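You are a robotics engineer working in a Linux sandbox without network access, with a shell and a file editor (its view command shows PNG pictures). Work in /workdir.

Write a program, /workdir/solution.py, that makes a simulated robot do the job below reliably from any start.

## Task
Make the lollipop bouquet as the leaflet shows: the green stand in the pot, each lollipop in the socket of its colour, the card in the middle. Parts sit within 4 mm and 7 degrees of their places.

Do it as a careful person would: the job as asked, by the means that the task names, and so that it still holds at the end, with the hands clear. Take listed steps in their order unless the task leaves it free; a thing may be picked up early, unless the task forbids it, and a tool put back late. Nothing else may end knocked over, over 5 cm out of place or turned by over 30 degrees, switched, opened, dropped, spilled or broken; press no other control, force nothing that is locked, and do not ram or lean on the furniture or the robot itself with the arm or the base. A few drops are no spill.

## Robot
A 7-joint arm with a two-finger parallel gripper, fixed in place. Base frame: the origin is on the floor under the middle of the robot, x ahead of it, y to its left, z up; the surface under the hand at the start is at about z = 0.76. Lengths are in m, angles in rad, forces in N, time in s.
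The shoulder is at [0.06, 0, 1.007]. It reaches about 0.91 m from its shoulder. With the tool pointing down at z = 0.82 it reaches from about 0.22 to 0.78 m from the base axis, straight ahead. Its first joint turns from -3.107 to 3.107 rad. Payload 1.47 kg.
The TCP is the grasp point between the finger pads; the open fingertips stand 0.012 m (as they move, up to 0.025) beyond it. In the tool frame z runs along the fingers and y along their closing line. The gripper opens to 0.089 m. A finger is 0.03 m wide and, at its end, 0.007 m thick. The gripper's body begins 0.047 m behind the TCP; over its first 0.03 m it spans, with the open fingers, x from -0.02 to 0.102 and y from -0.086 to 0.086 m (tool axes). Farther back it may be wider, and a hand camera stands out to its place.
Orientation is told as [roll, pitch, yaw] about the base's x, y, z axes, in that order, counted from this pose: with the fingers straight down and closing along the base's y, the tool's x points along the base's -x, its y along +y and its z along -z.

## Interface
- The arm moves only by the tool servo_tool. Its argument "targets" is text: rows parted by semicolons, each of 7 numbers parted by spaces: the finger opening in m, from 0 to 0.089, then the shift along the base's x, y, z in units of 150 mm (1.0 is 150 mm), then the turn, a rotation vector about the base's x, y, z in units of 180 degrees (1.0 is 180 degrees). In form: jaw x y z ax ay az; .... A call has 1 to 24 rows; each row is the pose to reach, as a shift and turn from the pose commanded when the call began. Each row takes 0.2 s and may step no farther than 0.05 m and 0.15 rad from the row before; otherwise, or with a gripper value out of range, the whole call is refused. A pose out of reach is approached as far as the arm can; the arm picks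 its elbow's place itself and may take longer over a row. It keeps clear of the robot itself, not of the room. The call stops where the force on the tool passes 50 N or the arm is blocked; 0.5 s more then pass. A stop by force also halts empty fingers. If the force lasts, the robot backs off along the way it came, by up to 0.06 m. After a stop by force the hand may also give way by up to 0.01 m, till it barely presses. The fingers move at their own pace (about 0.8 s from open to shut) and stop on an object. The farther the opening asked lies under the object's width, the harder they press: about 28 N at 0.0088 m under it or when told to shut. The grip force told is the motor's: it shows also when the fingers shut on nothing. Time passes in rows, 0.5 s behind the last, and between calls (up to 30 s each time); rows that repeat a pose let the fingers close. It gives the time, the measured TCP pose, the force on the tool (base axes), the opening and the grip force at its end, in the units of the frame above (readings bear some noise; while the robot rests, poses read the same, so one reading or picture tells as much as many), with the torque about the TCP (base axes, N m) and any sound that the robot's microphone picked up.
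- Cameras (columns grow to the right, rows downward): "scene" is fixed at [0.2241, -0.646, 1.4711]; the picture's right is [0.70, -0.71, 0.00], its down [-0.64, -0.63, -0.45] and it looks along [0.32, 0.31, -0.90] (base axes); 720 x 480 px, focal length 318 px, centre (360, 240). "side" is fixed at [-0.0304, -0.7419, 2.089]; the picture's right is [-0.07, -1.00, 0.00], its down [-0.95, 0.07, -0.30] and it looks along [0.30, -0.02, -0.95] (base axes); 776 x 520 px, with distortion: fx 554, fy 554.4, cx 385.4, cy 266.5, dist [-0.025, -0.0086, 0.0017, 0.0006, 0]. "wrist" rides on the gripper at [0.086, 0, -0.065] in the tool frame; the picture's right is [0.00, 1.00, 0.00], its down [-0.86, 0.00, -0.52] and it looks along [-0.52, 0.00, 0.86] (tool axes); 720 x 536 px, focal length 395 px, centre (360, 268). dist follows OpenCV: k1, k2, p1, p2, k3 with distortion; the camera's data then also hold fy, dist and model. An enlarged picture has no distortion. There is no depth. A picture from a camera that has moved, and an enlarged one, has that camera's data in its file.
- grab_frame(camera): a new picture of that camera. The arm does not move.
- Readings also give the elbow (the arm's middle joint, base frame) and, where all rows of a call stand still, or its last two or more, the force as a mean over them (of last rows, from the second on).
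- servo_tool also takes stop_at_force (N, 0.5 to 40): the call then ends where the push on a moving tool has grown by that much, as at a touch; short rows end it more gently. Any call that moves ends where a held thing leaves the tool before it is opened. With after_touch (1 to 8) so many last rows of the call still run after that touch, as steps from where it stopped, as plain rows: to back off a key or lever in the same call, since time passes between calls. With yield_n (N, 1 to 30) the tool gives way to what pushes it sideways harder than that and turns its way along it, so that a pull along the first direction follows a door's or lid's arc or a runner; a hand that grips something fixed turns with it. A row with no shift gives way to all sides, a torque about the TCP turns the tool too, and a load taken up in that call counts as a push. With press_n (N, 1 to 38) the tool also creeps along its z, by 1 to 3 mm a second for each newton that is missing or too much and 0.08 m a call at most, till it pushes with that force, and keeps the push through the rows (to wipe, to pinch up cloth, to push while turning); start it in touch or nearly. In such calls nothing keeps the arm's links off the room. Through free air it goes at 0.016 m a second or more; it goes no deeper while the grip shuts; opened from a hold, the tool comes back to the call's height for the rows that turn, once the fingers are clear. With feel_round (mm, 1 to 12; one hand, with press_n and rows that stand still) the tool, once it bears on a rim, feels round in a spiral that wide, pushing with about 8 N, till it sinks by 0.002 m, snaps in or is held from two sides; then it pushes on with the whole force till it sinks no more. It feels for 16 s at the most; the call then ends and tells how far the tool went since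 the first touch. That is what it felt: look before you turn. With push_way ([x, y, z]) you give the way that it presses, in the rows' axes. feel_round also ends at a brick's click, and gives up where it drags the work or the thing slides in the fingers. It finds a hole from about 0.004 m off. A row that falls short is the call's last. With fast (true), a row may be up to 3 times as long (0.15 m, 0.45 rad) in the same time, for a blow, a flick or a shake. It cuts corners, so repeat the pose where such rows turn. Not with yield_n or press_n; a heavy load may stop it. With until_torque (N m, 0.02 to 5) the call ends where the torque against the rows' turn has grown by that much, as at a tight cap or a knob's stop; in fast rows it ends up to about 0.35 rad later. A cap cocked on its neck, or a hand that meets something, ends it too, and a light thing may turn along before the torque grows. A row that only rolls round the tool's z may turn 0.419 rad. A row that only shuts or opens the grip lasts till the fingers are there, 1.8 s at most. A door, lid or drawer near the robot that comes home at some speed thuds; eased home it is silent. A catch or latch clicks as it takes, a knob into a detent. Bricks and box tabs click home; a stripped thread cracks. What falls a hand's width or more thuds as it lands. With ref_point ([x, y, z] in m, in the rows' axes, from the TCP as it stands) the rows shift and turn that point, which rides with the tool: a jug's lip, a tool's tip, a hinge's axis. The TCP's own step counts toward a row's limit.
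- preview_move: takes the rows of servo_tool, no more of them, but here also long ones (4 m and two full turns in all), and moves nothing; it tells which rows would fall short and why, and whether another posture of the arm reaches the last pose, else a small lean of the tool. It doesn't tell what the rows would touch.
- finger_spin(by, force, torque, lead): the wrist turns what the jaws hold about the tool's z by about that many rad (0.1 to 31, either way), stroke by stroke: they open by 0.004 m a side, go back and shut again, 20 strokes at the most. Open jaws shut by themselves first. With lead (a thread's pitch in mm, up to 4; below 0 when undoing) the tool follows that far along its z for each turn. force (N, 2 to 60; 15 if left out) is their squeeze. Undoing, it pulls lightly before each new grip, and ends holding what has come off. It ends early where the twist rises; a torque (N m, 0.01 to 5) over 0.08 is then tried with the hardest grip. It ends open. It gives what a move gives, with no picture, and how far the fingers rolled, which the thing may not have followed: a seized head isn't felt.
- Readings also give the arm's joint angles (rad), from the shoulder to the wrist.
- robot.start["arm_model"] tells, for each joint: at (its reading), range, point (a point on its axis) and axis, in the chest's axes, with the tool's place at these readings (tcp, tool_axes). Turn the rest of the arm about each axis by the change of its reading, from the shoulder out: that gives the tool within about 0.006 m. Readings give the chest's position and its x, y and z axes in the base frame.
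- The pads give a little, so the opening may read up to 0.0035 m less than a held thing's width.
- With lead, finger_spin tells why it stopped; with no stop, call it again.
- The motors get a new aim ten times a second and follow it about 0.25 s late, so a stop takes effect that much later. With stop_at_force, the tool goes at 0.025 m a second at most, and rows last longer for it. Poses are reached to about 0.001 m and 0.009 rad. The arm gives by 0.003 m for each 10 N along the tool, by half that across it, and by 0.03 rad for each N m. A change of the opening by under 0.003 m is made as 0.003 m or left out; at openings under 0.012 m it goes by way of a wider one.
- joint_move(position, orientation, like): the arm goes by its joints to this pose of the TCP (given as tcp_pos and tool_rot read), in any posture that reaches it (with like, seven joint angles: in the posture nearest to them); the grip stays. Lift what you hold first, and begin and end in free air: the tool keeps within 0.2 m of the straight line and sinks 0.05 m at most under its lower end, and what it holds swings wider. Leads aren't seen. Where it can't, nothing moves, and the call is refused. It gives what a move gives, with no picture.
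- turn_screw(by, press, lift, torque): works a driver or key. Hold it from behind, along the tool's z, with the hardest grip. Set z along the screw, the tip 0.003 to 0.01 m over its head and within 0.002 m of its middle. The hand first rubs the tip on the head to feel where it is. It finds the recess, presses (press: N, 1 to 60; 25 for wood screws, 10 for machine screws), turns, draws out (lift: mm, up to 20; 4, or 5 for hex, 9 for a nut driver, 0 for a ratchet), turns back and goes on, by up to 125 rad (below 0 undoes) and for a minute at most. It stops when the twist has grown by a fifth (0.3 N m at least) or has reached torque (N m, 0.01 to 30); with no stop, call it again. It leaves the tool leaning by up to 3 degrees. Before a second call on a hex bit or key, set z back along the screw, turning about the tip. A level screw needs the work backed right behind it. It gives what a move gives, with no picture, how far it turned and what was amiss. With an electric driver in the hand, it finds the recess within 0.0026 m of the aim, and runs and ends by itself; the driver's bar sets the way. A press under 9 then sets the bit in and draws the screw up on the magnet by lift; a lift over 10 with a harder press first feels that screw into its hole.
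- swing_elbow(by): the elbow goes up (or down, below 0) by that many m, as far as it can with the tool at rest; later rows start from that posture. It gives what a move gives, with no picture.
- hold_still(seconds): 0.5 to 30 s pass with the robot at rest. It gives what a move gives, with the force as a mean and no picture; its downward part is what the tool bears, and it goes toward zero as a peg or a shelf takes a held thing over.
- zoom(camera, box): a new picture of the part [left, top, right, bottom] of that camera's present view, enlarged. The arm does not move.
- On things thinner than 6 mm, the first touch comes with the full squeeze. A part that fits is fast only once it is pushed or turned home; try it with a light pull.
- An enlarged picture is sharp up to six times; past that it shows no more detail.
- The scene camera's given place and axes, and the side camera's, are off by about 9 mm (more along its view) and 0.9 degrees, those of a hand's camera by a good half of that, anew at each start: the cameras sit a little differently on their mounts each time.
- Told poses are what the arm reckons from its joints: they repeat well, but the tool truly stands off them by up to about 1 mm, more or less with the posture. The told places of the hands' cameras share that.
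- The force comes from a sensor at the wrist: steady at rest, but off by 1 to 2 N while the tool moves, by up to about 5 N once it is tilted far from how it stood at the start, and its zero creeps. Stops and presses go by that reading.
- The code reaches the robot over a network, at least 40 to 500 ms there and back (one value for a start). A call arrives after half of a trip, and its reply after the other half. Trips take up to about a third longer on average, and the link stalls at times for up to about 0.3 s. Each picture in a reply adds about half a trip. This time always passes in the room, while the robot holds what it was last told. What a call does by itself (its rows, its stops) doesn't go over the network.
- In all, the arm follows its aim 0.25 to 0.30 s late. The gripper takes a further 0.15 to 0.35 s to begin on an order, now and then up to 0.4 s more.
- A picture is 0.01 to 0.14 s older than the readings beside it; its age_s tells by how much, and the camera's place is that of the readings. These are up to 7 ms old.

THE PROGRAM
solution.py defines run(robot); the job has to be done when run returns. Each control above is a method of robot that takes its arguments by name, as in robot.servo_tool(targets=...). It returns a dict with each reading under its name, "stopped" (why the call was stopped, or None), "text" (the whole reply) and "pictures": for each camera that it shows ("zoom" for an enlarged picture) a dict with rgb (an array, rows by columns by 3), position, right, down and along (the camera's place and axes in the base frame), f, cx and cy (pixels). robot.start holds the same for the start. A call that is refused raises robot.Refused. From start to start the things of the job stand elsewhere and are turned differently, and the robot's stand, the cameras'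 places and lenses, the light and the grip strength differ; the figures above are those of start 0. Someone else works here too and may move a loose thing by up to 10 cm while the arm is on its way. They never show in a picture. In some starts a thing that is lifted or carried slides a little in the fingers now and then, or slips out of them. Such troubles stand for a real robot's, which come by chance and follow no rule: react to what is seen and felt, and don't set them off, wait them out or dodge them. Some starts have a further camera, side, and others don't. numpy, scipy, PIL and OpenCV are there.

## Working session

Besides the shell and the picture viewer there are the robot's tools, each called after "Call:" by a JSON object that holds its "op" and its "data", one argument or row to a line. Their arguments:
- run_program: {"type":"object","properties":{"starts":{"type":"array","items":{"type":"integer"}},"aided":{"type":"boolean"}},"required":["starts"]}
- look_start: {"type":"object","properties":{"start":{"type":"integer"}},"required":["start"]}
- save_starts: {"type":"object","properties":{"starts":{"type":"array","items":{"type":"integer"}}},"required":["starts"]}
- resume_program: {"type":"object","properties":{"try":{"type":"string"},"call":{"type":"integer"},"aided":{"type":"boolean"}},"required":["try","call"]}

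Start 0 reads:
time: 0.0
tcp_pos: [0.4304, -0.2773, 1.1062]
tool_rot: [0.0, 0.0, 0.0]
contact_force: [0.0, 0.0, 0.0]
wrist_torque: [0.0, 0.0, 0.0]
width: 0.0887
grip_force: 0.1
joint angles: [-0.656, -0.044, 0.014, 1.691, 0.0, 1.494, 2.499]
elbow: [0.0919, -0.0241, 1.3022]
chest position: [0.0001, -0.0, 1.0069]
chest axes: [[1.0, 0.0, 0.0], [0.0, 1.0, 0.0], [0.0, 0.0, 1.0]]
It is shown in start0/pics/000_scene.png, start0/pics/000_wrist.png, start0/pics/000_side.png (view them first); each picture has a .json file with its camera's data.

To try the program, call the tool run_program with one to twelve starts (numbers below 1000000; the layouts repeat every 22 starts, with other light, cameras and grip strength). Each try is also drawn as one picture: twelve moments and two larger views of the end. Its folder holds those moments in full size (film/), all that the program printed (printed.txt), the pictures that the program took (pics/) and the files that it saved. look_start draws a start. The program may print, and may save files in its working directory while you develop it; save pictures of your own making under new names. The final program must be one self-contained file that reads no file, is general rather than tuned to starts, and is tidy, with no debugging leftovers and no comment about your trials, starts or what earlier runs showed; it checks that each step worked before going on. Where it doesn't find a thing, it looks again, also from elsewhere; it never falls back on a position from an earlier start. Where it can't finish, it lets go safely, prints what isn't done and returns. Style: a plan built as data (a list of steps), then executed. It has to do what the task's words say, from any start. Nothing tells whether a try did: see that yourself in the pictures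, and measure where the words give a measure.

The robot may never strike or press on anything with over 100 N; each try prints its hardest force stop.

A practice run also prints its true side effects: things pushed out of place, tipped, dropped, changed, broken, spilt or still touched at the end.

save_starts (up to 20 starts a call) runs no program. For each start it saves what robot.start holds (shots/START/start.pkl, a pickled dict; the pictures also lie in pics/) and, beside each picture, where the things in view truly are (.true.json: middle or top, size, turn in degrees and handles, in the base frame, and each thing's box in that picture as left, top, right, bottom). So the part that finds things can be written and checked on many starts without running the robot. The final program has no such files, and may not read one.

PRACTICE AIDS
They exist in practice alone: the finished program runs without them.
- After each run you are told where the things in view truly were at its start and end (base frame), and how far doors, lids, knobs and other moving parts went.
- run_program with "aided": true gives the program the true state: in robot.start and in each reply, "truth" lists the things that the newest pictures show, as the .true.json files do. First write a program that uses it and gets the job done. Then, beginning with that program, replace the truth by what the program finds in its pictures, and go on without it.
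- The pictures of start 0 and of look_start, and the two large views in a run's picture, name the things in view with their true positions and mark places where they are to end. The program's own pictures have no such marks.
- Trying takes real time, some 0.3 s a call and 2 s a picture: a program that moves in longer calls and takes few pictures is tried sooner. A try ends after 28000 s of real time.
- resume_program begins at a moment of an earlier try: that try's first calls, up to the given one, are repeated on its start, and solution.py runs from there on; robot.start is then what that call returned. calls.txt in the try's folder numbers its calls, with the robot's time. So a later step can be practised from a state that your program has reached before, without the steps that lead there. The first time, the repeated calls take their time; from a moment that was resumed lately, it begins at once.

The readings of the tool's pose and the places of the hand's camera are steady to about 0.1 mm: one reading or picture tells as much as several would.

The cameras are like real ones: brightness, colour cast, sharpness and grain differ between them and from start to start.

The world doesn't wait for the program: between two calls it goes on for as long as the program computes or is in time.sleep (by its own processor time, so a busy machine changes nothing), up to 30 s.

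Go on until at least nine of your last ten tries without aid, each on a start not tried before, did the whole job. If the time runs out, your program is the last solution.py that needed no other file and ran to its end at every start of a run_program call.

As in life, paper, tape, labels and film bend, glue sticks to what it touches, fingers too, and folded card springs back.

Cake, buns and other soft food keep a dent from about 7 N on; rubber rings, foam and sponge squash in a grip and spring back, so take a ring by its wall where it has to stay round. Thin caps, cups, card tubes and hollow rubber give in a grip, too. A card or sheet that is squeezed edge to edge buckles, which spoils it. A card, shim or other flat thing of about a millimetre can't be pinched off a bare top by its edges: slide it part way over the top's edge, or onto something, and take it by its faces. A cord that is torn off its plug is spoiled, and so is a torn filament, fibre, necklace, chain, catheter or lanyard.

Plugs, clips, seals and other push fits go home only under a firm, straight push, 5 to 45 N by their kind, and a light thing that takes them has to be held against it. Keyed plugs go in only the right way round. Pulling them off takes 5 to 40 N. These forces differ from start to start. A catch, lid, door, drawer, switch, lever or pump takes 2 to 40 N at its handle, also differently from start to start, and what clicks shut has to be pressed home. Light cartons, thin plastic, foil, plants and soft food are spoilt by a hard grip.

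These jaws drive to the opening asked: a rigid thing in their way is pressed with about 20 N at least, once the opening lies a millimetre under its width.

```bash
cd /workdir; ls -laR . | head -50; cat start0/pics/*.json; nproc; free -g
```

```text
.:
total 16
drwxr-xr-x  4 agent agent 4096 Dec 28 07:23 .
drwxr-xr-x 22 root  root  4096 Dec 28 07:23 ..
drwxr-xr-x  2 agent agent 4096 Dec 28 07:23 pics
drwxr-xr-x  3 agent agent 4096 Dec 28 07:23 start0

./pics:
total 8
drwxr-xr-x 2 agent agent 4096 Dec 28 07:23 .
drwxr-xr-x 4 agent agent 4096 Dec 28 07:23 ..

./start0:
total 12
drwxr-xr-x 3 agent agent 4096 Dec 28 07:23 .
drwxr-xr-x 4 agent agent 4096 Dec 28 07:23 ..
drwxr-xr-x 2 agent agent 4096 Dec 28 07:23 pics

./start0/pics:
total 1920
drwxr-xr-x 2 agent agent   4096 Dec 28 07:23 .
drwxr-xr-x 3 agent agent   4096 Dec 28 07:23 ..
-rw-r--r-- 1 agent agent    197 Jan  1  1970 000_scene.json
-rw-r--r-- 1 agent agent 585127 Jan  1  1970 000_scene.png
-rw-r--r-- 1 agent agent    277 Jan  1  1970 000_side.json
-rw-r--r-- 1 agent agent 742462 Jan  1  1970 000_side.png
-rw-r--r-- 1 agent agent    195 Jan  1  1970 000_wrist.json
-rw-r--r-- 1 agent agent 612883 Jan  1  1970 000_wrist.png
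{"position": [0.2241, -0.646, 1.4711], "right": [0.7008, -0.7134, 0.0], "down": [-0.6385, -0.6272, -0.4461], "along": [0.3183, 0.3126, -0.895], "f": 318.0, "cx": 360.0, "cy": 240.0, "age_s": 0.124}{"position": [-0.0304, -0.7419, 2.089], "right": [-0.0747, -0.9972, 0.0], "down": [-0.9523, 0.0713, -0.2966], "along": [0.2958, -0.0222, -0.955], "f": 554.0, "cx": 385.4, "cy": 266.5, "fy": 554.4, "dist": [-0.025, -0.0086, 0.0017, 0.0006, 0], "model": "radial", "age_s": 0.109}{"position": [0.346, -0.2774, 1.171], "right": [0.0003, 1.0, -0.0012], "down": [0.8564, 0.0004, 0.5164], "along": [0.5164, -0.0012, -0.8564], "f": 395.0, "cx": 360.0, "cy": 268.0, "age_s": 0.107}2
               total        used        free      shared  buff/cache   available
Mem:               3           0           3           0           0           3
Swap:              0           0           0
```

View /workdir/start0/pics/000_scene.png

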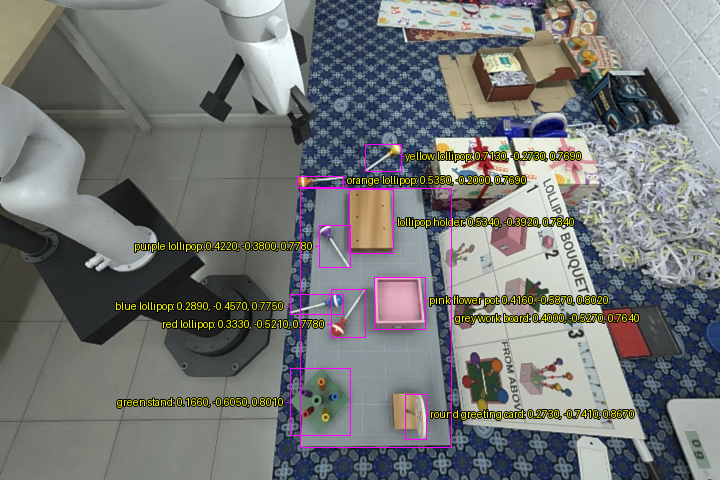

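View /workdir/start0/pics/000_wrist.png

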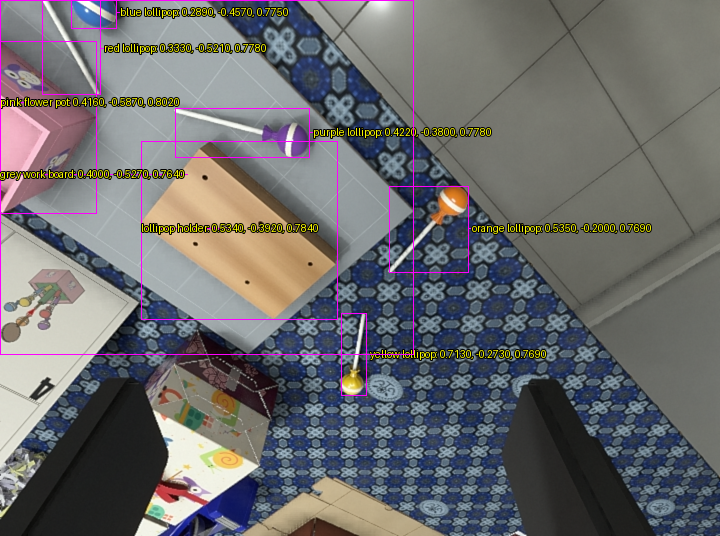

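View /workdir/start0/pics/000_side.png

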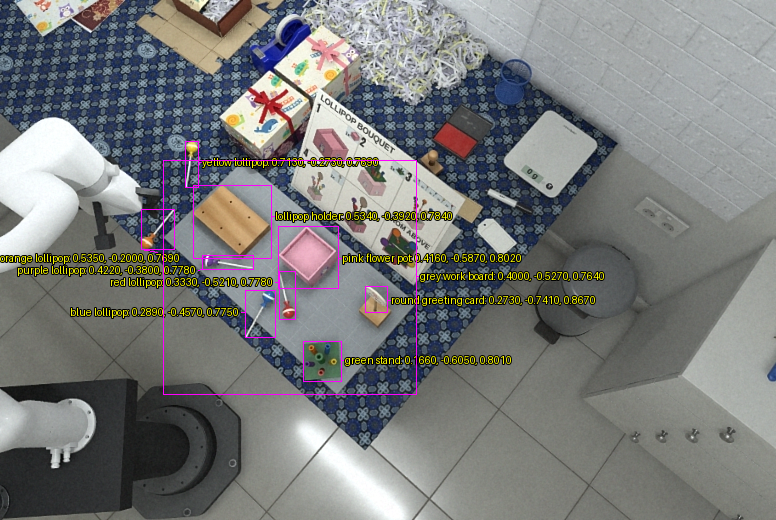

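Call:
{"op": "save_starts", "data": {
  "starts": [0,1,2,3,4,5,6,7,8,9,10,11]
}}

```text
shots/0: start.pkl, pics/000_scene.true.json, pics/000_wrist.true.json, pics/000_side.true.json
shots/1: start.pkl, pics/000_scene.true.json, pics/000_wrist.true.json, pics/000_side.true.json
shots/2: start.pkl, pics/000_scene.true.json, pics/000_wrist.true.json, pics/000_side.true.json
shots/3: start.pkl, pics/000_scene.true.json, pics/000_wrist.true.json, pics/000_side.true.json
shots/4: start.pkl, pics/000_scene.true.json, pics/000_wrist.true.json, pics/000_side.true.json
shots/5: start.pkl, pics/000_scene.true.json, pics/000_wrist.true.json, pics/000_side.true.json
shots/6: start.pkl, pics/000_scene.true.json, pics/000_wrist.true.json, pics/000_side.true.json
shots/7: start.pkl, pics/000_scene.true.json, pics/000_wrist.true.json, pics/000_side.true.json
shots/8: start.pkl, pics/000_scene.true.json, pics/000_wrist.true.json, pics/000_side.true.json
shots/9: start.pkl, pics/000_scene.true.json, pics/000_wrist.true.json, pics/000_side.true.json
shots/10: start.pkl, pics/000_scene.true.json, pics/000_wrist.true.json, pics/000_side.true.json
shots/11: start.pkl, pics/000_scene.true.json, pics/000_wrist.true.json, pics/000_side.true.json
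```

Call:
{"op": "look_start", "data": {
  "start": 1
}}

```text
time: 0.0
tcp_pos: [0.3762, -0.109, 1.1349]
tool_rot: [-0.002, 0.002, 0.0]
contact_force: [0.0, 0.0, 0.0]
wrist_torque: [0.0, 0.0, 0.0]
width: 0.0889
grip_force: 0.0
joint angles: [-1.497, -0.723, 0.714, 1.962, 0.452, 1.747, 2.306]
elbow: [0.0819, 0.166, 1.2529]
chest position: [-0.0, -0.0001, 1.0069]
chest axes: [[1.0, 0.0, 0.0], [0.0, 1.0, 0.0], [0.0, 0.0, 1.0]]
pictures: runs/002_start1/pics/000_scene.png, runs/002_start1/pics/000_wrist.png, runs/002_start1/pics/000_side.png
```

```bash
cd /workdir; cat shots/0/pics/000_scene.true.json; echo; ls -R shots/0; python3 -c "
import pickle
d=pickle.load(open('shots/0/start.pkl','rb'))
for k,v in d.items():
    if k=='pictures':
        for c,p in v.items(): print(c,{a:(b.shape if a=='rgb' else b) for a,b in p.items()})
    else: print(k,v)
"; python3 -V; pip list 2>/dev/null
```

```text
{"time_s": 0.0, "things": [{"name": "pink flower pot", "centre": [0.416, -0.587, 0.802], "size": [0.098, 0.098, 0.066], "yaw": -45.0, "tilt": 0, "foot_top_z": [0.769, 0.835], "box": [374, 277, 425, 329]}, {"name": "green stand", "centre": [0.166, -0.605, 0.801], "size": [0.085, 0.085, 0.064], "yaw": -89.0, "tilt": 0, "foot_top_z": [0.769, 0.833], "box": [290, 368, 350, 435]}, {"name": "red lollipop", "centre": [0.333, -0.521, 0.778], "size": [0.031, 0.029, 0.127], "yaw": -78.0, "tilt": 84, "foot_top_z": [0.757, 0.8], "box": [331, 289, 365, 337]}, {"name": "yellow lollipop", "centre": [0.713, -0.273, 0.769], "size": [0.031, 0.029, 0.127], "yaw": 78.0, "tilt": 84, "foot_top_z": [0.742, 0.797], "box": [365, 144, 401, 171]}, {"name": "blue lollipop", "centre": [0.289, -0.457, 0.775], "size": [0.031, 0.029, 0.127], "yaw": 57.0, "tilt": 79, "foot_top_z": [0.749, 0.801], "box": [290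, 294, 343, 314]}, {"name": "orange lollipop", "centre": [0.535, -0.2, 0.769], "size": [0.031, 0.029, 0.127], "yaw": -118.0, "tilt": 84, "foot_top_z": [0.742, 0.797], "box": [297, 176, 343, 187]}, {"name": "purple lollipop", "centre": [0.422, -0.38, 0.778], "size": [0.031, 0.029, 0.127], "yaw": 168.0, "tilt": 84, "foot_top_z": [0.757, 0.8], "box": [319, 225, 350, 267]}, {"name": "round greeting card", "centre": [0.273, -0.741, 0.867], "size": [0.06, 0.006, 0.185], "yaw": -135.0, "tilt": 1, "foot_top_z": [0.774, 0.959], "box": [405, 394, 426, 439]}, {"name": "lollipop holder", "centre": [0.534, -0.392, 0.784], "size": [0.17, 0.104, 0.03], "yaw": -135.0, "tilt": 0, "foot_top_z": [0.769, 0.799], "box": [349, 189, 393, 253]}, {"name": "grey work board", "centre": [0.4, -0.527, 0.764], "size": [0.6, 0.29, 0.009], "yaw": -135.0, "tilt": 0, "foot_top_z": [0.76, 0.769], "box": [300, 188, 451, 447]}]}
shots/0:
pics
start.pkl

shots/0/pics:
000_scene.json
000_scene.png
000_scene.true.json
000_side.json
000_side.png
000_side.true.json
000_wrist.json
000_wrist.png
000_wrist.true.json
stopped None
text time: 0.0
tcp_pos: [0.4304, -0.2773, 1.1062]
tool_rot: [0.0, 0.0, 0.0]
contact_force: [0.0, 0.0, 0.0]
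wrist_torque: [0.0, 0.0, 0.0]
width: 0.0887
grip_force: 0.1
joint angles: [-0.656, -0.044, 0.014, 1.691, 0.0, 1.494, 2.499]
elbow: [0.0919, -0.0241, 1.3022]
chest position: [0.0001, -0.0, 1.0069]
chest axes: [[1.0, 0.0, 0.0], [0.0, 1.0, 0.0], [0.0, 0.0, 1.0]]
time 0.0
tcp_pos [0.4304, -0.2773, 1.1062]
tool_rot [0.0, 0.0, 0.0]
contact_force [0.0, 0.0, 0.0]
wrist_torque [0.0, 0.0, 0.0]
width 0.0887
grip_force 0.1
joint angles [-0.656, -0.044, 0.014, 1.691, 0.0, 1.494, 2.499]
elbow [0.0919, -0.0241, 1.3022]
chest position [0.0001, -0.0, 1.0069]
chest axes [[1.0, 0.0, 0.0], [0.0, 1.0, 0.0], [0.0, 0.0, 1.0]]
scene {'position': array([ 0.2241, -0.646 ,  1.4711]), 'right': array([ 0.7008, -0.7134,  0.    ]), 'down': array([-0.6385, -0.6272, -0.4461]), 'along': array([ 0.3183,  0.3126, -0.895 ]), 'f': 318.0, 'cx': 360.0, 'cy': 240.0, 'age_s': 0.124, 'rgb': (480, 720, 3)}
wrist {'position': array([ 0.346 , -0.2774,  1.171 ]), 'right': array([ 3.0e-04,  1.0e+00, -1.2e-03]), 'down': array([8.564e-01, 4.000e-04, 5.164e-01]), 'along': array([ 0.5164, -0.0012, -0.8564]), 'f': 395.0, 'cx': 360.0, 'cy': 268.0, 'age_s': 0.107, 'rgb': (536, 720, 3)}
side {'position': array([-0.0304, -0.7419,  2.089 ]), 'right': array([-0.0747, -0.9972,  0.    ]), 'down': array([-0.9523,  0.0713, -0.2966]), 'along': array([ 0.2958, -0.0222, -0.955 ]), 'f': 554.0, 'cx': 385.4, 'cy': 266.5, 'fy': 554.4, 'dist': array([-0.025 , -0.0086,  0.0017,  0.0006,  0.    ]), 'model': 'radial', 'age_s': 0.109, 'rgb': (520, 776, 3)}
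arm_model {'at': [-0.65642, -0.04433, 0.01344, 1.69175, 0.0007, 1.49453, 2.49861], 'range': [[-3.05433, 3.05433], [-2.02458, 2.05949], [-3.05433, 3.05433], [-0.05236, 3.15905], [-3.05433, 3.05433], [-1.65806, 3.10669], [-3.05433, 3.05433]], 'point': [[0.06, 0.0, 0.0], [0.06, 0.0, 0.0], [0.0497, 0.0079, 0.2927], [0.0917, -0.0235, 0.295], [0.3698, -0.2318, 0.3461], [0.3698, -0.2318, 0.3461], [0.4306, -0.2774, 0.2491]], 'axis': [[0.0, 0.0, 1.0], [0.6103, 0.7922, 0.0], [-0.0351, 0.027, 0.999], [0.5996, 0.8003, -0.0006], [0.7979, -0.5978, -0.0765], [0.5996, 0.8003, 0.0], [-0.0003, 0.0003, -1.0]], 'slides': [False, False, False, False, False, False, False], 'tcp': [0.4305, -0.2773, 0.0993], 'tool_axes': [[-1.0, 0.0, 0.0003], [0.0, 1.0, 0.0003], [-0.0003, 0.0003, -1.0]]}
Python 3.13.15
```

View /workdir/runs/002_start1/pics/000_scene.png

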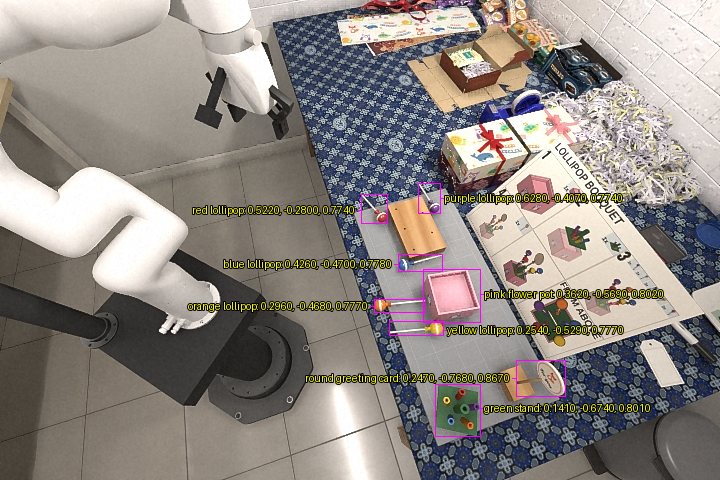

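```bash
cd /workdir; cat > solution.py <<'EOF'
import numpy as np
from PIL import Image
def run(robot):
    print(robot.start.get('truth'))
    for n,(cam,box) in enumerate([('scene',[430,170,660,450]),('scene',[440,180,560,300]),('scene',[500,240,620,360]),('scene',[440,320,570,430]),('scene',[280,360,370,440]),('scene',[380,380,450,450]),('scene',[360,265,440,340]),('side',[280,80,480,280]),('side',[295,335,355,390]),('side',[350,275,405,330])]):
        r=robot.zoom(camera=cam,box=box)
        p=r['pictures']['zoom']
        print(r['text'],{k:v for k,v in p.items() if k!='rgb'},p['rgb'].shape)
EOF
```

```text
(no output)
```

Call:
{"op": "run_program", "data": {
  "starts": [0],
  "aided": true
}}

```text
start 0: the program ran to its end; ended at 3 s after 10 calls; force stops 0; side effects: none; picture: runs/003_start0/film.png
truly, at the start (base frame, m): pink flower pot middle [0.416, -0.587, 0.802], turned -45.0 degrees; green stand middle [0.166, -0.605, 0.801], turned -89.0 degrees; red lollipop middle [0.333, -0.521, 0.778], turned -78.0 degrees; yellow lollipop middle [0.713, -0.273, 0.769], turned 78.0 degrees; blue lollipop middle [0.289, -0.457, 0.775], turned 57.0 degrees; orange lollipop middle [0.535, -0.2, 0.769], turned -118.0 degrees; purple lollipop middle [0.422, -0.38, 0.778], turned 168.0 degrees; round greeting card middle [0.273, -0.741, 0.867], turned -135.0 degrees; lollipop holder middle [0.534, -0.392, 0.784], turned -135.0 degrees; grey work board middle [0.4, -0.527, 0.764], turned -135.0 degrees
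truly, at the end (base frame, m): pink flower pot middle [0.416, -0.587, 0.802], turned -45.0 degrees; green stand middle [0.166, -0.605, 0.801], turned -89.0 degrees; red lollipop middle [0.333, -0.521, 0.778], turned -78.0 degrees; yellow lollipop middle [0.713, -0.273, 0.769], turned 78.0 degrees; blue lollipop middle [0.289, -0.457, 0.775], turned 57.0 degrees; orange lollipop middle [0.535, -0.2, 0.769], turned -118.0 degrees; purple lollipop middle [0.422, -0.38, 0.778], turned 168.0 degrees; round greeting card middle [0.273, -0.741, 0.867], turned -135.0 degrees; lollipop holder middle [0.534, -0.392, 0.784], turned -135.0 degrees; grey work board middle [0.4, -0.527, 0.764], turned -135.0 degrees
ong': array([ 0.3183,  0.3126, -0.895 ]), 'f': 1271.9, 'cx': -200.0, 'cy': 240.0, 'age_s': 0.115} (480, 720, 3)
4.00 times; it has an f, cx and cy of its own {'position': array([ 0.2241, -0.646 ,  1.4711]), 'right': array([ 0.7008, -0.7134,  0.    ]), 'down': array([-0.6385, -0.6272, -0.4461]), 'along': array([ 0.3183,  0.3126, -0.895 ]), 'f': 1271.9, 'cx': -440.0, 'cy': 0.0, 'age_s': 0.139} (480, 720, 3)
4.36 times; it has an f, cx and cy of its own {'position': array([ 0.2241, -0.646 ,  1.4711]), 'right': array([ 0.7008, -0.7134,  0.    ]), 'down': array([-0.6385, -0.6272, -0.4461]), 'along': array([ 0.3183,  0.3126, -0.895 ]), 'f': 1387.5, 'cx': -272.7, 'cy': -349.1, 'age_s': 0.134} (480, 720, 3)
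6.00 times; it has an f, cx and cy of its own {'position': array([ 0.2241, -0.646 ,  1.4711]), 'right': array([ 0.7008, -0.7134,  0.    ]), 'down': array([-0.6385, -0.6272, -0.4461]), 'along': array([ 0.3183,  0.3126, -0.895 ]), 'f': 1907.9, 'cx': 570.0, 'cy': -720.0, 'age_s': 0.118} (480, 720, 3)
6.86 times; it has an f, cx and cy of its own {'position': array([ 0.2241, -0.646 ,  1.4711]), 'right': array([ 0.7008, -0.7134,  0.    ]), 'down': array([-0.6385, -0.6272, -0.4461]), 'along': array([ 0.3183,  0.3126, -0.895 ]), 'f': 2180.4, 'cx': -17.1, 'cy': -960.0, 'age_s': 0.112} (480, 720, 3)
6.40 times; it has an f, cx and cy of its own {'position': array([ 0.2241, -0.646 ,  1.4711]), 'right': array([ 0.7008, -0.7134,  0.    ]), 'down': array([-0.6385, -0.6272, -0.4461]), 'along': array([ 0.3183,  0.3126, -0.895 ]), 'f': 2035.1, 'cx': 104.0, 'cy': -160.0, 'age_s': 0.139} (480, 720, 3)
2.58 times; it has an f, cx and cy of its own {'position': array([-0.0304, -0.7419,  2.089 ]), 'right': array([-0.0747, -0.9972,  0.    ]), 'down': array([-0.9523,  0.0713, -0.2966]), 'along': array([ 0.2958, -0.0222, -0.955 ]), 'f': 1431.9, 'cx': 402.1, 'cy': 484.6, 'age_s': 0.118} (519, 776, 3)
9.43 times; it has an f, cx and cy of its own {'position': array([-0.0304, -0.7419,  2.089 ]), 'right': array([-0.0747, -0.9972,  0.    ]), 'down': array([-0.9523,  0.0713, -0.2966]), 'along': array([ 0.2958, -0.0222, -0.955 ]), 'f': 5226.8, 'cx': 958.4, 'cy': -645.8, 'age_s': 0.136} (519, 776, 3)
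9.46 times; it has an f, cx and cy of its own {'position': array([-0.0304, -0.7419,  2.089 ]), 'right': array([-0.0747, -0.9972,  0.    ]), 'down': array([-0.9523,  0.0713, -0.2966]), 'along': array([ 0.2958, -0.0222, -0.955 ]), 'f': 5243.0, 'cx': 462.5, 'cy': -80.7, 'age_s': 0.12} (519, 776, 3)
```

```bash
cd /workdir; ls -R runs/003_start0; head -c 3000 runs/003_start0/printed.txt
```

```text
runs/003_start0:
calls.txt
film
film.png
pics
printed.txt
solution.py

runs/003_start0/film:
00_0s.png
01_0s.png
02_0s.png
03_0s.png
04_0s.png
05_0s.png
06_3s.png
07_3s.png
08_3s.png
09_3s.png
10_3s.png
11_3s.png

runs/003_start0/pics:
000_scene.json
000_scene.png
000_side.json
000_side.png
000_wrist.json
000_wrist.png
001_zoom.json
001_zoom.png
002_zoom.json
002_zoom.png
003_zoom.json
003_zoom.png
004_zoom.json
004_zoom.png
005_zoom.json
005_zoom.png
006_zoom.json
006_zoom.png
007_zoom.json
007_zoom.png
008_zoom.json
008_zoom.png
009_zoom.json
009_zoom.png
010_zoom.json
010_zoom.png
[{'name': 'pink flower pot', 'centre': [0.416, -0.587, 0.802], 'size': [0.098, 0.098, 0.066], 'yaw': -45.0, 'tilt': 0, 'foot_top_z': [0.769, 0.835]}, {'name': 'green stand', 'centre': [0.166, -0.605, 0.801], 'size': [0.085, 0.085, 0.064], 'yaw': -89.0, 'tilt': 0, 'foot_top_z': [0.769, 0.833]}, {'name': 'red lollipop', 'centre': [0.333, -0.521, 0.778], 'size': [0.031, 0.029, 0.127], 'yaw': -78.0, 'tilt': 84, 'foot_top_z': [0.757, 0.8]}, {'name': 'yellow lollipop', 'centre': [0.713, -0.273, 0.769], 'size': [0.031, 0.029, 0.127], 'yaw': 78.0, 'tilt': 84, 'foot_top_z': [0.742, 0.797]}, {'name': 'blue lollipop', 'centre': [0.289, -0.457, 0.775], 'size': [0.031, 0.029, 0.127], 'yaw': 57.0, 'tilt': 79, 'foot_top_z': [0.749, 0.801]}, {'name': 'orange lollipop', 'centre': [0.535, -0.2, 0.769], 'size': [0.031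, 0.029, 0.127], 'yaw': -118.0, 'tilt': 84, 'foot_top_z': [0.742, 0.797]}, {'name': 'purple lollipop', 'centre': [0.422, -0.38, 0.778], 'size': [0.031, 0.029, 0.127], 'yaw': 168.0, 'tilt': 84, 'foot_top_z': [0.757, 0.8]}, {'name': 'round greeting card', 'centre': [0.273, -0.741, 0.867], 'size': [0.06, 0.006, 0.185], 'yaw': -135.0, 'tilt': 1, 'foot_top_z': [0.774, 0.959]}, {'name': 'lollipop holder', 'centre': [0.534, -0.392, 0.784], 'size': [0.17, 0.104, 0.03], 'yaw': -135.0, 'tilt': 0, 'foot_top_z': [0.769, 0.799]}, {'name': 'grey work board', 'centre': [0.4, -0.527, 0.764], 'size': [0.6, 0.29, 0.009], 'yaw': -135.0, 'tilt': 0, 'foot_top_z': [0.76, 0.769]}]
1.71 times; it has an f, cx and cy of its own {'position': array([ 0.2241, -0.646 ,  1.4711]), 'right': array([ 0.7008, -0.7134,  0.    ]), 'down': array([-0.6385, -0.6272, -0.4461]), 'along': array([ 0.3183,  0.3126, -0.895 ]), 'f': 545.1, 'cx': 102.9, 'cy': 120.0, 'age_s': 0.111} (480, 720, 3)
4.00 times; it has an f, cx and cy of its own {'position': array([ 0.2241, -0.646 ,  1.4711]), 'right': array([ 0.7008, -0.7134,  0.    ]), 'down': array([-0.6385, -0.6272, -0.4461]), 'along': array([ 0.3183,  0.3126, -0.895 ]), 'f': 1271.9, 'cx': -200.0, 'cy': 240.0, 'age_s': 0.115} (480, 720, 3)
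4.00 times; it has an f, cx and cy of its own {'position': array([ 0.2241, -0.646 ,  1.4711]), 'right': array([ 0.7008, -0.7134,  0.    ]), 'down': array([-0.6385, -0.6272, -0.4461]), 'along': array([ 0.3183,  0.3126, -0.895 ]), 'f': 1271.9, 'cx': -440.0, 'cy': 0.0, 'age_s': 0.139} (480, 720, 3)
4.36 times; it has an f, cx and cy of its own {'position': array([ 0.2241, -0.646 ,  1.4711]), 'right': array([ 0.7008, -0.7134,  0.    ]), 'down': array([-0.6385, -0.6272, -0.4461]), 'along': array([ 0.3183,  0.3126, -0.895 ]), 'f': 1387.5, 'cx': -272.7, 'cy': -349.1, 'age_s': 0.134} (480, 720, 3)
6.00 times; it has an f, cx and cy of its own {'position': array([ 0.2241, -0.646 ,  1.4711]), 'right': array([ 0.7008, -0.7134,  0.    ]), 'down': array([-0.6385, -0.6272, -0.4461]), 'along': array([ 0.3183,  0.3126, -0.895 ]), 'f': 1907.9, 'cx': 570.0, 'cy': -720.0, 'age_s': 0.118} (480, 720, 3)
6.86 times; it has an f, cx and
```

View /workdir/runs/003_start0/pics/001_zoom.png

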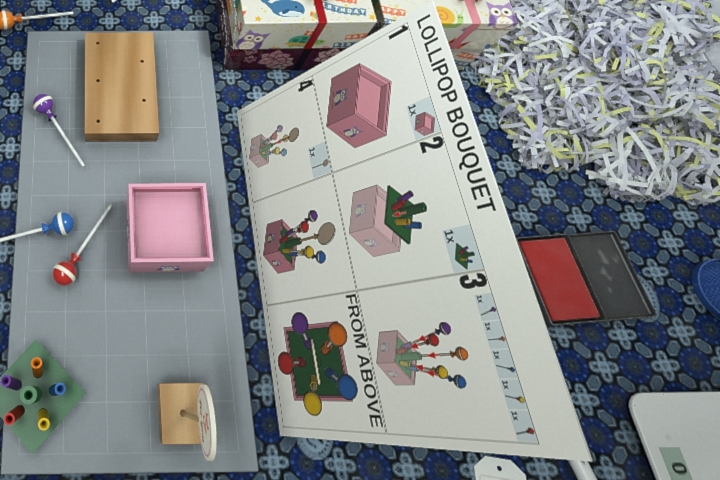

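View /workdir/runs/003_start0/pics/008_zoom.png

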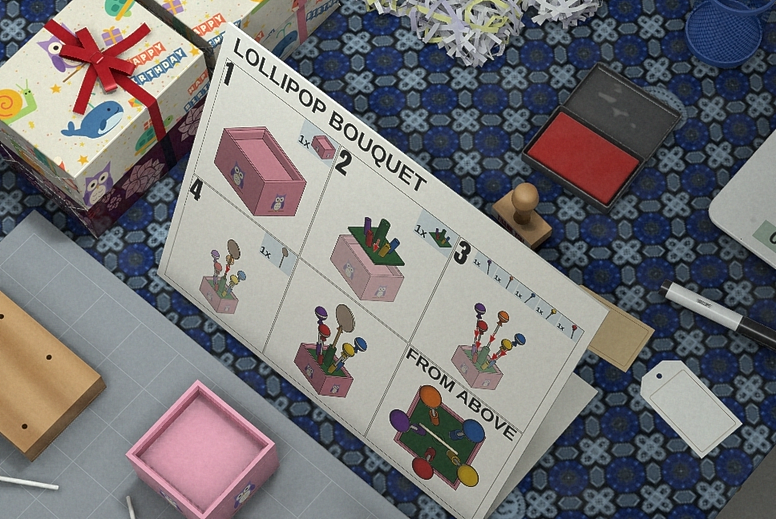

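View /workdir/runs/003_start0/pics/005_zoom.png

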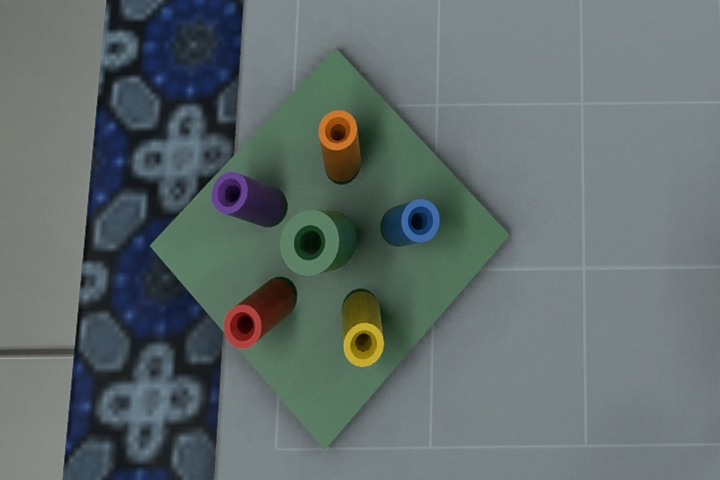

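View /workdir/runs/003_start0/pics/007_zoom.png

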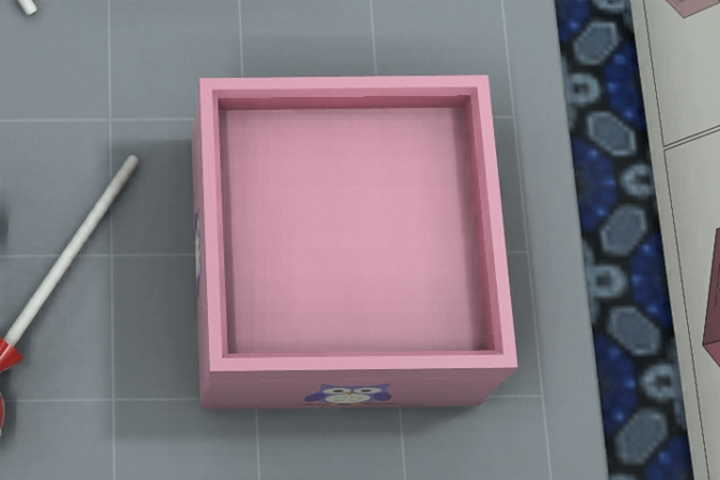

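View /workdir/runs/003_start0/film.png

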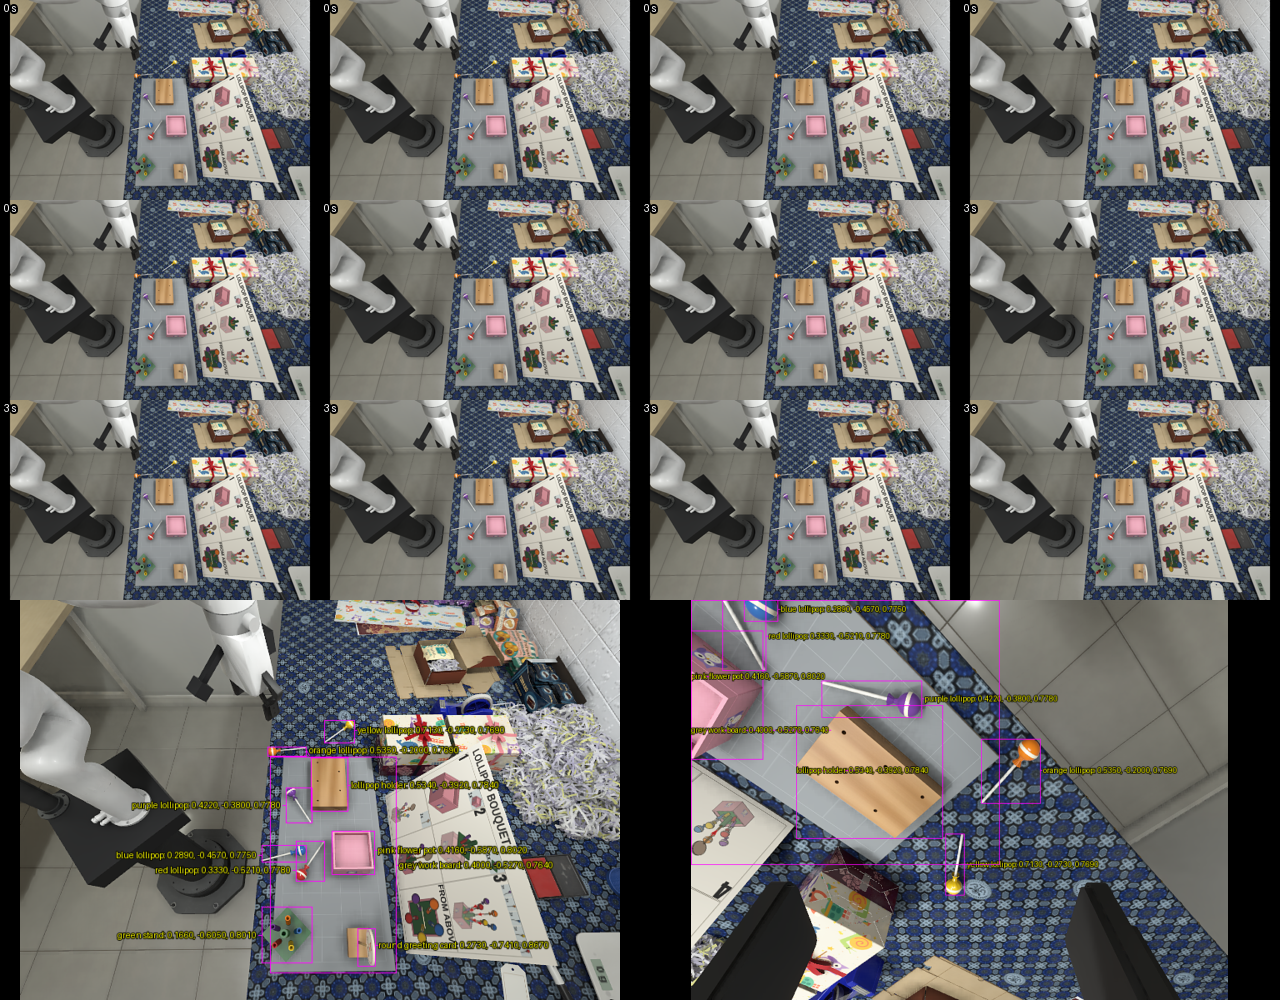

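```bash
cd /workdir; python3 -c "
import json,pickle,numpy as np
from PIL import Image
ims=[]
for s in range(12):
    d=pickle.load(open(f'shots/{s}/start.pkl','rb'))
    print('---',s,d['tcp_pos'],d['joint angles'],d['chest position'],list(d['pictures']), d['pictures']['scene']['position'],d['pictures']['scene']['f'],d['pictures']['scene']['rgb'].shape,d['pictures']['wrist']['f'],d['pictures']['wrist']['rgb'].shape,d['pictures']['wrist'].get('dist'),d['pictures']['scene'].get('dist'))
    for t in json.load(open(f'shots/{s}/pics/000_scene.true.json'))['things']:
        print('   ',t['name'],t['centre'],t['size'],t['yaw'],t['tilt'])
    ims.append(d['pictures']['scene']['rgb'])
for k in range(3):
    m=np.vstack([np.hstack(ims[4*k+2*i:4*k+2*i+2]) for i in range(2)])
    Image.fromarray(m).save(f'pics/m{k}.png')
"
```

```text
--- 0 [0.4304, -0.2773, 1.1062] [-0.656, -0.044, 0.014, 1.691, 0.0, 1.494, 2.499] [0.0001, -0.0, 1.0069] ['scene', 'wrist', 'side'] [ 0.2241 -0.646   1.4711] 318.0 (480, 720, 3) 395.0 (536, 720, 3) None None
    pink flower pot [0.416, -0.587, 0.802] [0.098, 0.098, 0.066] -45.0 0
    green stand [0.166, -0.605, 0.801] [0.085, 0.085, 0.064] -89.0 0
    red lollipop [0.333, -0.521, 0.778] [0.031, 0.029, 0.127] -78.0 84
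    yellow lollipop [0.713, -0.273, 0.769] [0.031, 0.029, 0.127] 78.0 84
    blue lollipop [0.289, -0.457, 0.775] [0.031, 0.029, 0.127] 57.0 79
    orange lollipop [0.535, -0.2, 0.769] [0.031, 0.029, 0.127] -118.0 84
    purple lollipop [0.422, -0.38, 0.778] [0.031, 0.029, 0.127] 168.0 84
    round greeting card [0.273, -0.741, 0.867] [0.06, 0.006, 0.185] -135.0 1
    lollipop holder [0.534, -0.392, 0.784] [0.17, 0.104, 0.03] -135.0 0
    grey work board [0.4, -0.527, 0.764] [0.6, 0.29, 0.009] -135.0 0
--- 1 [0.3762, -0.109, 1.1349] [-1.497, -0.723, 0.714, 1.962, 0.452, 1.747, 2.306] [-0.0, -0.0001, 1.0069] ['scene', 'wrist', 'side'] [ 0.0552 -0.4973  1.5469] 323.4 (480, 720, 3) 395.0 (536, 720, 3) None None
    pink flower pot [0.362, -0.569, 0.802] [0.098, 0.098, 0.066] 127.0 0
    green stand [0.141, -0.674, 0.801] [0.085, 0.085, 0.064] 106.0 0
    red lollipop [0.522, -0.28, 0.774] [0.031, 0.029, 0.127] 148.0 79
    yellow lollipop [0.254, -0.529, 0.777] [0.031, 0.029, 0.127] 31.0 82
    blue lollipop [0.426, -0.47, 0.778] [0.031, 0.029, 0.127] 41.0 84
    orange lollipop [0.296, -0.468, 0.777] [0.031, 0.029, 0.127] -147.0 93
    purple lollipop [0.628, -0.407, 0.774] [0.031, 0.029, 0.127] -45.0 79
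    round greeting card [0.247, -0.768, 0.867] [0.06, 0.006, 0.185] -135.0 1
--- 2 [0.2556, -0.3499, 1.059] [-1.059, -0.267, 0.0, 2.054, 0.0, 1.353, 2.08] [-0.0001, -0.0, 1.0071] ['scene', 'wrist', 'side'] [ 0.3968 -0.6489  1.4759] 294.7 (480, 720, 3) 395.0 (536, 720, 3) None None
    pink flower pot [0.354, -0.529, 0.802] [0.098, 0.098, 0.066] -32.0 0
    green stand [0.203, -0.564, 0.801] [0.085, 0.085, 0.064] -173.0 0
    red lollipop [0.678, -0.328, 0.769] [0.031, 0.029, 0.127] -134.0 84
    yellow lollipop [0.376, -0.373, 0.778] [0.031, 0.029, 0.127] -66.0 84
    blue lollipop [0.47, -0.546, 0.778] [0.031, 0.029, 0.127] -59.0 84
    orange lollipop [0.643, -0.41, 0.778] [0.031, 0.029, 0.127] 103.0 84
    purple lollipop [0.48, -0.318, 0.778] [0.031, 0.029, 0.127] -78.0 84
    round greeting card [0.273, -0.741, 0.867] [0.06, 0.006, 0.185] -135.0 1
    grey work board [0.4, -0.527, 0.764] [0.6, 0.29, 0.009] -135.0 0
    lollipop holder [0.534, -0.392, 0.784] [0.17, 0.104, 0.03] -135.0 0
--- 3 [0.3908, -0.0219, 1.1167] [1.391, -0.958, -0.782, 2.002, -0.646, 1.862, -2.482] [-0.0, -0.0002, 1.0068] ['scene', 'wrist', 'side'] [ 0.0558 -0.4966  1.4717] 281.9 (480, 720, 3) 395.0 (536, 720, 3) None None
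    pink flower pot [0.383, -0.535, 0.802] [0.098, 0.098, 0.066] 58.0 0
    green stand [0.156, -0.663, 0.801] [0.085, 0.085, 0.064] -12.0 0
    red lollipop [0.643, -0.425, 0.773] [0.031, 0.029, 0.127] -7.0 88
    yellow lollipop [0.622, -0.511, 0.78] [0.031, 0.029, 0.127] 129.0 86
    blue lollipop [0.587, -0.51, 0.777] [0.031, 0.029, 0.127] 175.0 82
    orange lollipop [0.357, -0.402, 0.777] [0.031, 0.029, 0.127] -107.0 93
    purple lollipop [0.465, -0.328, 0.778] [0.031, 0.029, 0.127] -42.0 84
    round greeting card [0.237, -0.776, 0.867] [0.06, 0.006, 0.185] -135.0 1
--- 4 [0.3897, -0.0383, 1.0524] [1.159, -0.918, -0.822, 2.215, -0.623, 1.639, -2.611] [0.0001, 0.0, 1.007] ['scene', 'wrist', 'side'] [ 0.2212 -0.4951  1.4764] 255.7 (480, 720, 3) 395.0 (536, 720, 3) None None
    pink flower pot [0.417, -0.488, 0.802] [0.098, 0.098, 0.066] -68.0 0
    green stand [0.245, -0.683, 0.801] [0.085, 0.085, 0.064] 101.0 0
    red lollipop [0.691, -0.213, 0.769] [0.031, 0.029, 0.127] -173.0 84
    yellow lollipop [0.597, -0.277, 0.777] [0.031, 0.029, 0.127] -61.0 82
    blue lollipop [0.382, -0.591, 0.778] [0.031, 0.029, 0.127] -126.0 84
    orange lollipop [0.519, -0.288, 0.773] [0.031, 0.029, 0.127] -172.0 88
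    purple lollipop [0.518, -0.544, 0.778] [0.031, 0.029, 0.127] 163.0 84
    round greeting card [0.344, -0.741, 0.867] [0.06, 0.006, 0.185] -135.0 1
--- 5 [0.1727, -0.3788, 1.0722] [-1.264, -0.284, -0.016, 2.032, -0.005, 1.395, 1.864] [-0.0002, 0.0001, 1.0071] ['scene', 'wrist', 'side'] [ 0.3981 -0.497   1.4702] 268.5 (480, 720, 3) 395.0 (536, 720, 3) None None
    pink flower pot [0.254, -0.576, 0.802] [0.098, 0.098, 0.066] 73.0 0
    green stand [0.098, -0.707, 0.801] [0.085, 0.085, 0.064] 161.0 0
    red lollipop [0.532, -0.408, 0.778] [0.031, 0.029, 0.127] -141.0 84
    yellow lollipop [0.424, -0.35, 0.778] [0.031, 0.029, 0.127] 111.0 84
    blue lollipop [0.589, -0.496, 0.777] [0.031, 0.029, 0.127] 137.0 93
    orange lollipop [0.356, -0.503, 0.778] [0.031, 0.029, 0.127] -126.0 84
    purple lollipop [0.541, -0.519, 0.778] [0.031, 0.029, 0.127] 153.0 84
    round greeting card [0.196, -0.819, 0.867] [0.06, 0.006, 0.185] -135.0 1
    grey work board [0.322, -0.605, 0.764] [0.6, 0.29, 0.009] -135.0 0
    lollipop holder [0.456, -0.47, 0.784] [0.17, 0.104, 0.03] -135.0 0
--- 6 [0.2642, -0.4331, 1.0722] [-1.058, 0.0, -0.073, 1.74, 0.0, 1.403, 2.009] [-0.0001, -0.0001, 1.007] ['scene', 'wrist', 'side'] [ 0.3997 -0.649   1.4755] 289.4 (480, 720, 3) 395.0 (536, 720, 3) None None
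    pink flower pot [0.425, -0.485, 0.802] [0.098, 0.098, 0.066] 132.0 0
    green stand [0.214, -0.607, 0.801] [0.085, 0.085, 0.064] -8.0 0
    red lollipop [0.328, -0.382, 0.773] [0.031, 0.029, 0.127] 57.0 77
    yellow lollipop [0.75, -0.311, 0.769] [0.031, 0.029, 0.127] 39.0 84
    blue lollipop [0.49, -0.3, 0.778] [0.031, 0.029, 0.127] 142.0 84
    orange lollipop [0.352, -0.547, 0.778] [0.031, 0.029, 0.127] -157.0 84
    purple lollipop [0.296, -0.498, 0.778] [0.031, 0.029, 0.127] 4.0 84
    round greeting card [0.291, -0.724, 0.867] [0.06, 0.006, 0.185] -133.0 1
    grey work board [0.41, -0.505, 0.764] [0.6, 0.29, 0.009] -133.0 0
    lollipop holder [0.54, -0.366, 0.784] [0.17, 0.104, 0.03] -133.0 0
    card holder [0.29, -0.722, 0.784] [0.06, 0.05, 0.03] -133.0 0
--- 7 [-0.0035, -0.3738, 1.1285] [-1.745, -0.314, 0.005, 1.899, 0.0, 1.555, 1.401] [0.0001, 0.0002, 1.007] ['scene', 'wrist', 'side'] [ 0.3946 -0.4986  1.4767] 246.0 (480, 720, 3) 395.0 (536, 720, 3) None None
    pink flower pot [0.239, -0.686, 0.802] [0.098, 0.098, 0.066] 87.0 0
    green stand [0.112, -0.574, 0.801] [0.085, 0.085, 0.064] 11.0 0
    red lollipop [0.264, -0.564, 0.778] [0.031, 0.029, 0.127] 116.0 84
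    yellow lollipop [0.309, -0.347, 0.773] [0.031, 0.029, 0.127] 89.0 88
    blue lollipop [0.538, -0.499, 0.775] [0.031, 0.029, 0.127] -129.0 79
    orange lollipop [0.33, -0.456, 0.778] [0.031, 0.029, 0.127] -176.0 84
    purple lollipop [0.306, -0.278, 0.764] [0.031, 0.029, 0.127] -79.0 66
    round greeting card [0.167, -0.776, 0.867] [0.06, 0.006, 0.185] -135.0 1
--- 8 [0.0803, -0.4598, 1.0637] [-1.524, -0.065, -0.003, 1.836, 0.0, 1.372, 1.616] [0.0001, -0.0002, 1.007] ['scene', 'wrist', 'side'] [ 0.397  -0.6452  1.4711] 335.3 (480, 720, 3) 395.0 (536, 720, 3) None None
    pink flower pot [0.4, -0.503, 0.802] [0.098, 0.098, 0.066] -68.0 0
    green stand [0.202, -0.583, 0.801] [0.085, 0.085, 0.064] -6.0 0
    red lollipop [0.661, -0.328, 0.774] [0.031, 0.029, 0.127] 4.0 79
    yellow lollipop [0.62, -0.273, 0.769] [0.031, 0.029, 0.127] -148.0 84
    blue lollipop [0.353, -0.599, 0.778] [0.031, 0.029, 0.127] -137.0 84
    orange lollipop [0.325, -0.366, 0.777] [0.031, 0.029, 0.127] -111.0 93
    purple lollipop [0.595, -0.413, 0.778] [0.031, 0.029, 0.127] -26.0 84
    round greeting card [0.237, -0.706, 0.867] [0.06, 0.006, 0.185] -135.0 1
    card holder [0.237, -0.704, 0.784] [0.06, 0.05, 0.03] -135.0 0
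    grey work board [0.364, -0.491, 0.764] [0.6, 0.29, 0.009] -135.0 0
--- 9 [0.4001, 0.233, 1.1505] [0.78, -0.188, -0.154, 1.714, -0.03, 1.614, -2.515] [0.0002, -0.0002, 1.007] ['scene', 'wrist', 'side'] [ 0.4028 -0.4894  1.4817] 303.5 (480, 720, 3) 395.0 (536, 720, 3) None None
    pink flower pot [0.496, 0.197, 0.802] [0.098, 0.098, 0.066] 146.0 0
    green stand [0.656, 0.112, 0.801] [0.085, 0.085, 0.064] -33.0 0
    red lollipop [0.396, 0.121, 0.774] [0.031, 0.029, 0.127] 70.0 79
    yellow lollipop [0.378, 0.222, 0.788] [0.031, 0.029, 0.127] -131.0 95
    blue lollipop [0.526, 0.431, 0.794] [0.031, 0.029, 0.127] 15.0 113
    orange lollipop [0.331, 0.237, 0.778] [0.031, 0.029, 0.127] 52.0 84
    purple lollipop [0.338, 0.499, 0.769] [0.031, 0.029, 0.127] -28.0 84
    round greeting card [0.741, 0.061, 0.867] [0.06, 0.006, 0.185] -45.0 1
    lollipop holder [0.392, 0.322, 0.784] [0.17, 0.104, 0.03] -45.0 0
    grey work board [0.527, 0.187, 0.764] [0.6, 0.29, 0.009] -45.0 0
--- 10 [0.4026, -0.2366, 1.061] [-0.703, -0.215, 0.087, 1.997, 0.019, 1.358, 2.522] [-0.0002, 0.0, 1.0069] ['scene', 'wrist', 'side'] [ 0.2218 -0.6447  1.471 ] 291.5 (480, 720, 3) 395.0 (536, 720, 3) None None
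    pink flower pot [0.34, -0.641, 0.802] [0.098, 0.098, 0.066] -35.0 0
    green stand [0.35, -0.442, 0.801] [0.085, 0.085, 0.064] -47.0 0
    red lollipop [0.617, -0.421, 0.778] [0.031, 0.029, 0.127] 145.0 84
    yellow lollipop [0.31, -0.514, 0.781] [0.031, 0.029, 0.127] -7.0 87
    blue lollipop [0.515, -0.283, 0.778] [0.031, 0.029, 0.127] -99.0 84
    orange lollipop [0.416, -0.334, 0.775] [0.031, 0.029, 0.127] 21.0 80
    purple lollipop [0.435, -0.577, 0.778] [0.031, 0.029, 0.127] -140.0 84
    round greeting card [0.273, -0.741, 0.867] [0.06, 0.006, 0.185] -135.0 1
    lollipop holder [0.534, -0.392, 0.784] [0.17, 0.104, 0.03] -135.0 0
    grey work board [0.4, -0.527, 0.764] [0.6, 0.29, 0.009] -135.0 0
--- 11 [0.1855, -0.4284, 1.0627] [-1.241, -0.113, -0.042, 1.89, -0.005, 1.363, 1.859] [-0.0, 0.0, 1.0071] ['scene', 'wrist', 'side'] [ 0.4007 -0.6456  1.4762] 343.7 (480, 720, 3) 395.0 (536, 720, 3) None None
    pink flower pot [0.368, -0.486, 0.802] [0.098, 0.098, 0.066] 133.0 0
    green stand [0.219, -0.65, 0.801] [0.085, 0.085, 0.064] -118.0 0
    red lollipop [0.62, -0.413, 0.795] [0.031, 0.029, 0.127] -94.0 68
    yellow lollipop [0.51, -0.454, 0.778] [0.031, 0.029, 0.127] -100.0 84
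    blue lollipop [0.426, -0.405, 0.778] [0.031, 0.029, 0.127] 78.0 84
    orange lollipop [0.273, -0.535, 0.778] [0.031, 0.029, 0.127] -162.0 84
    purple lollipop [0.501, -0.235, 0.773] [0.031, 0.029, 0.127] -95.0 88
    round greeting card [0.308, -0.705, 0.867] [0.06, 0.006, 0.185] -135.0 1
    grey work board [0.435, -0.491, 0.764] [0.6, 0.29, 0.009] -135.0 0
    card holder [0.308, -0.704, 0.784] [0.06, 0.05, 0.03] -135.0 0
```

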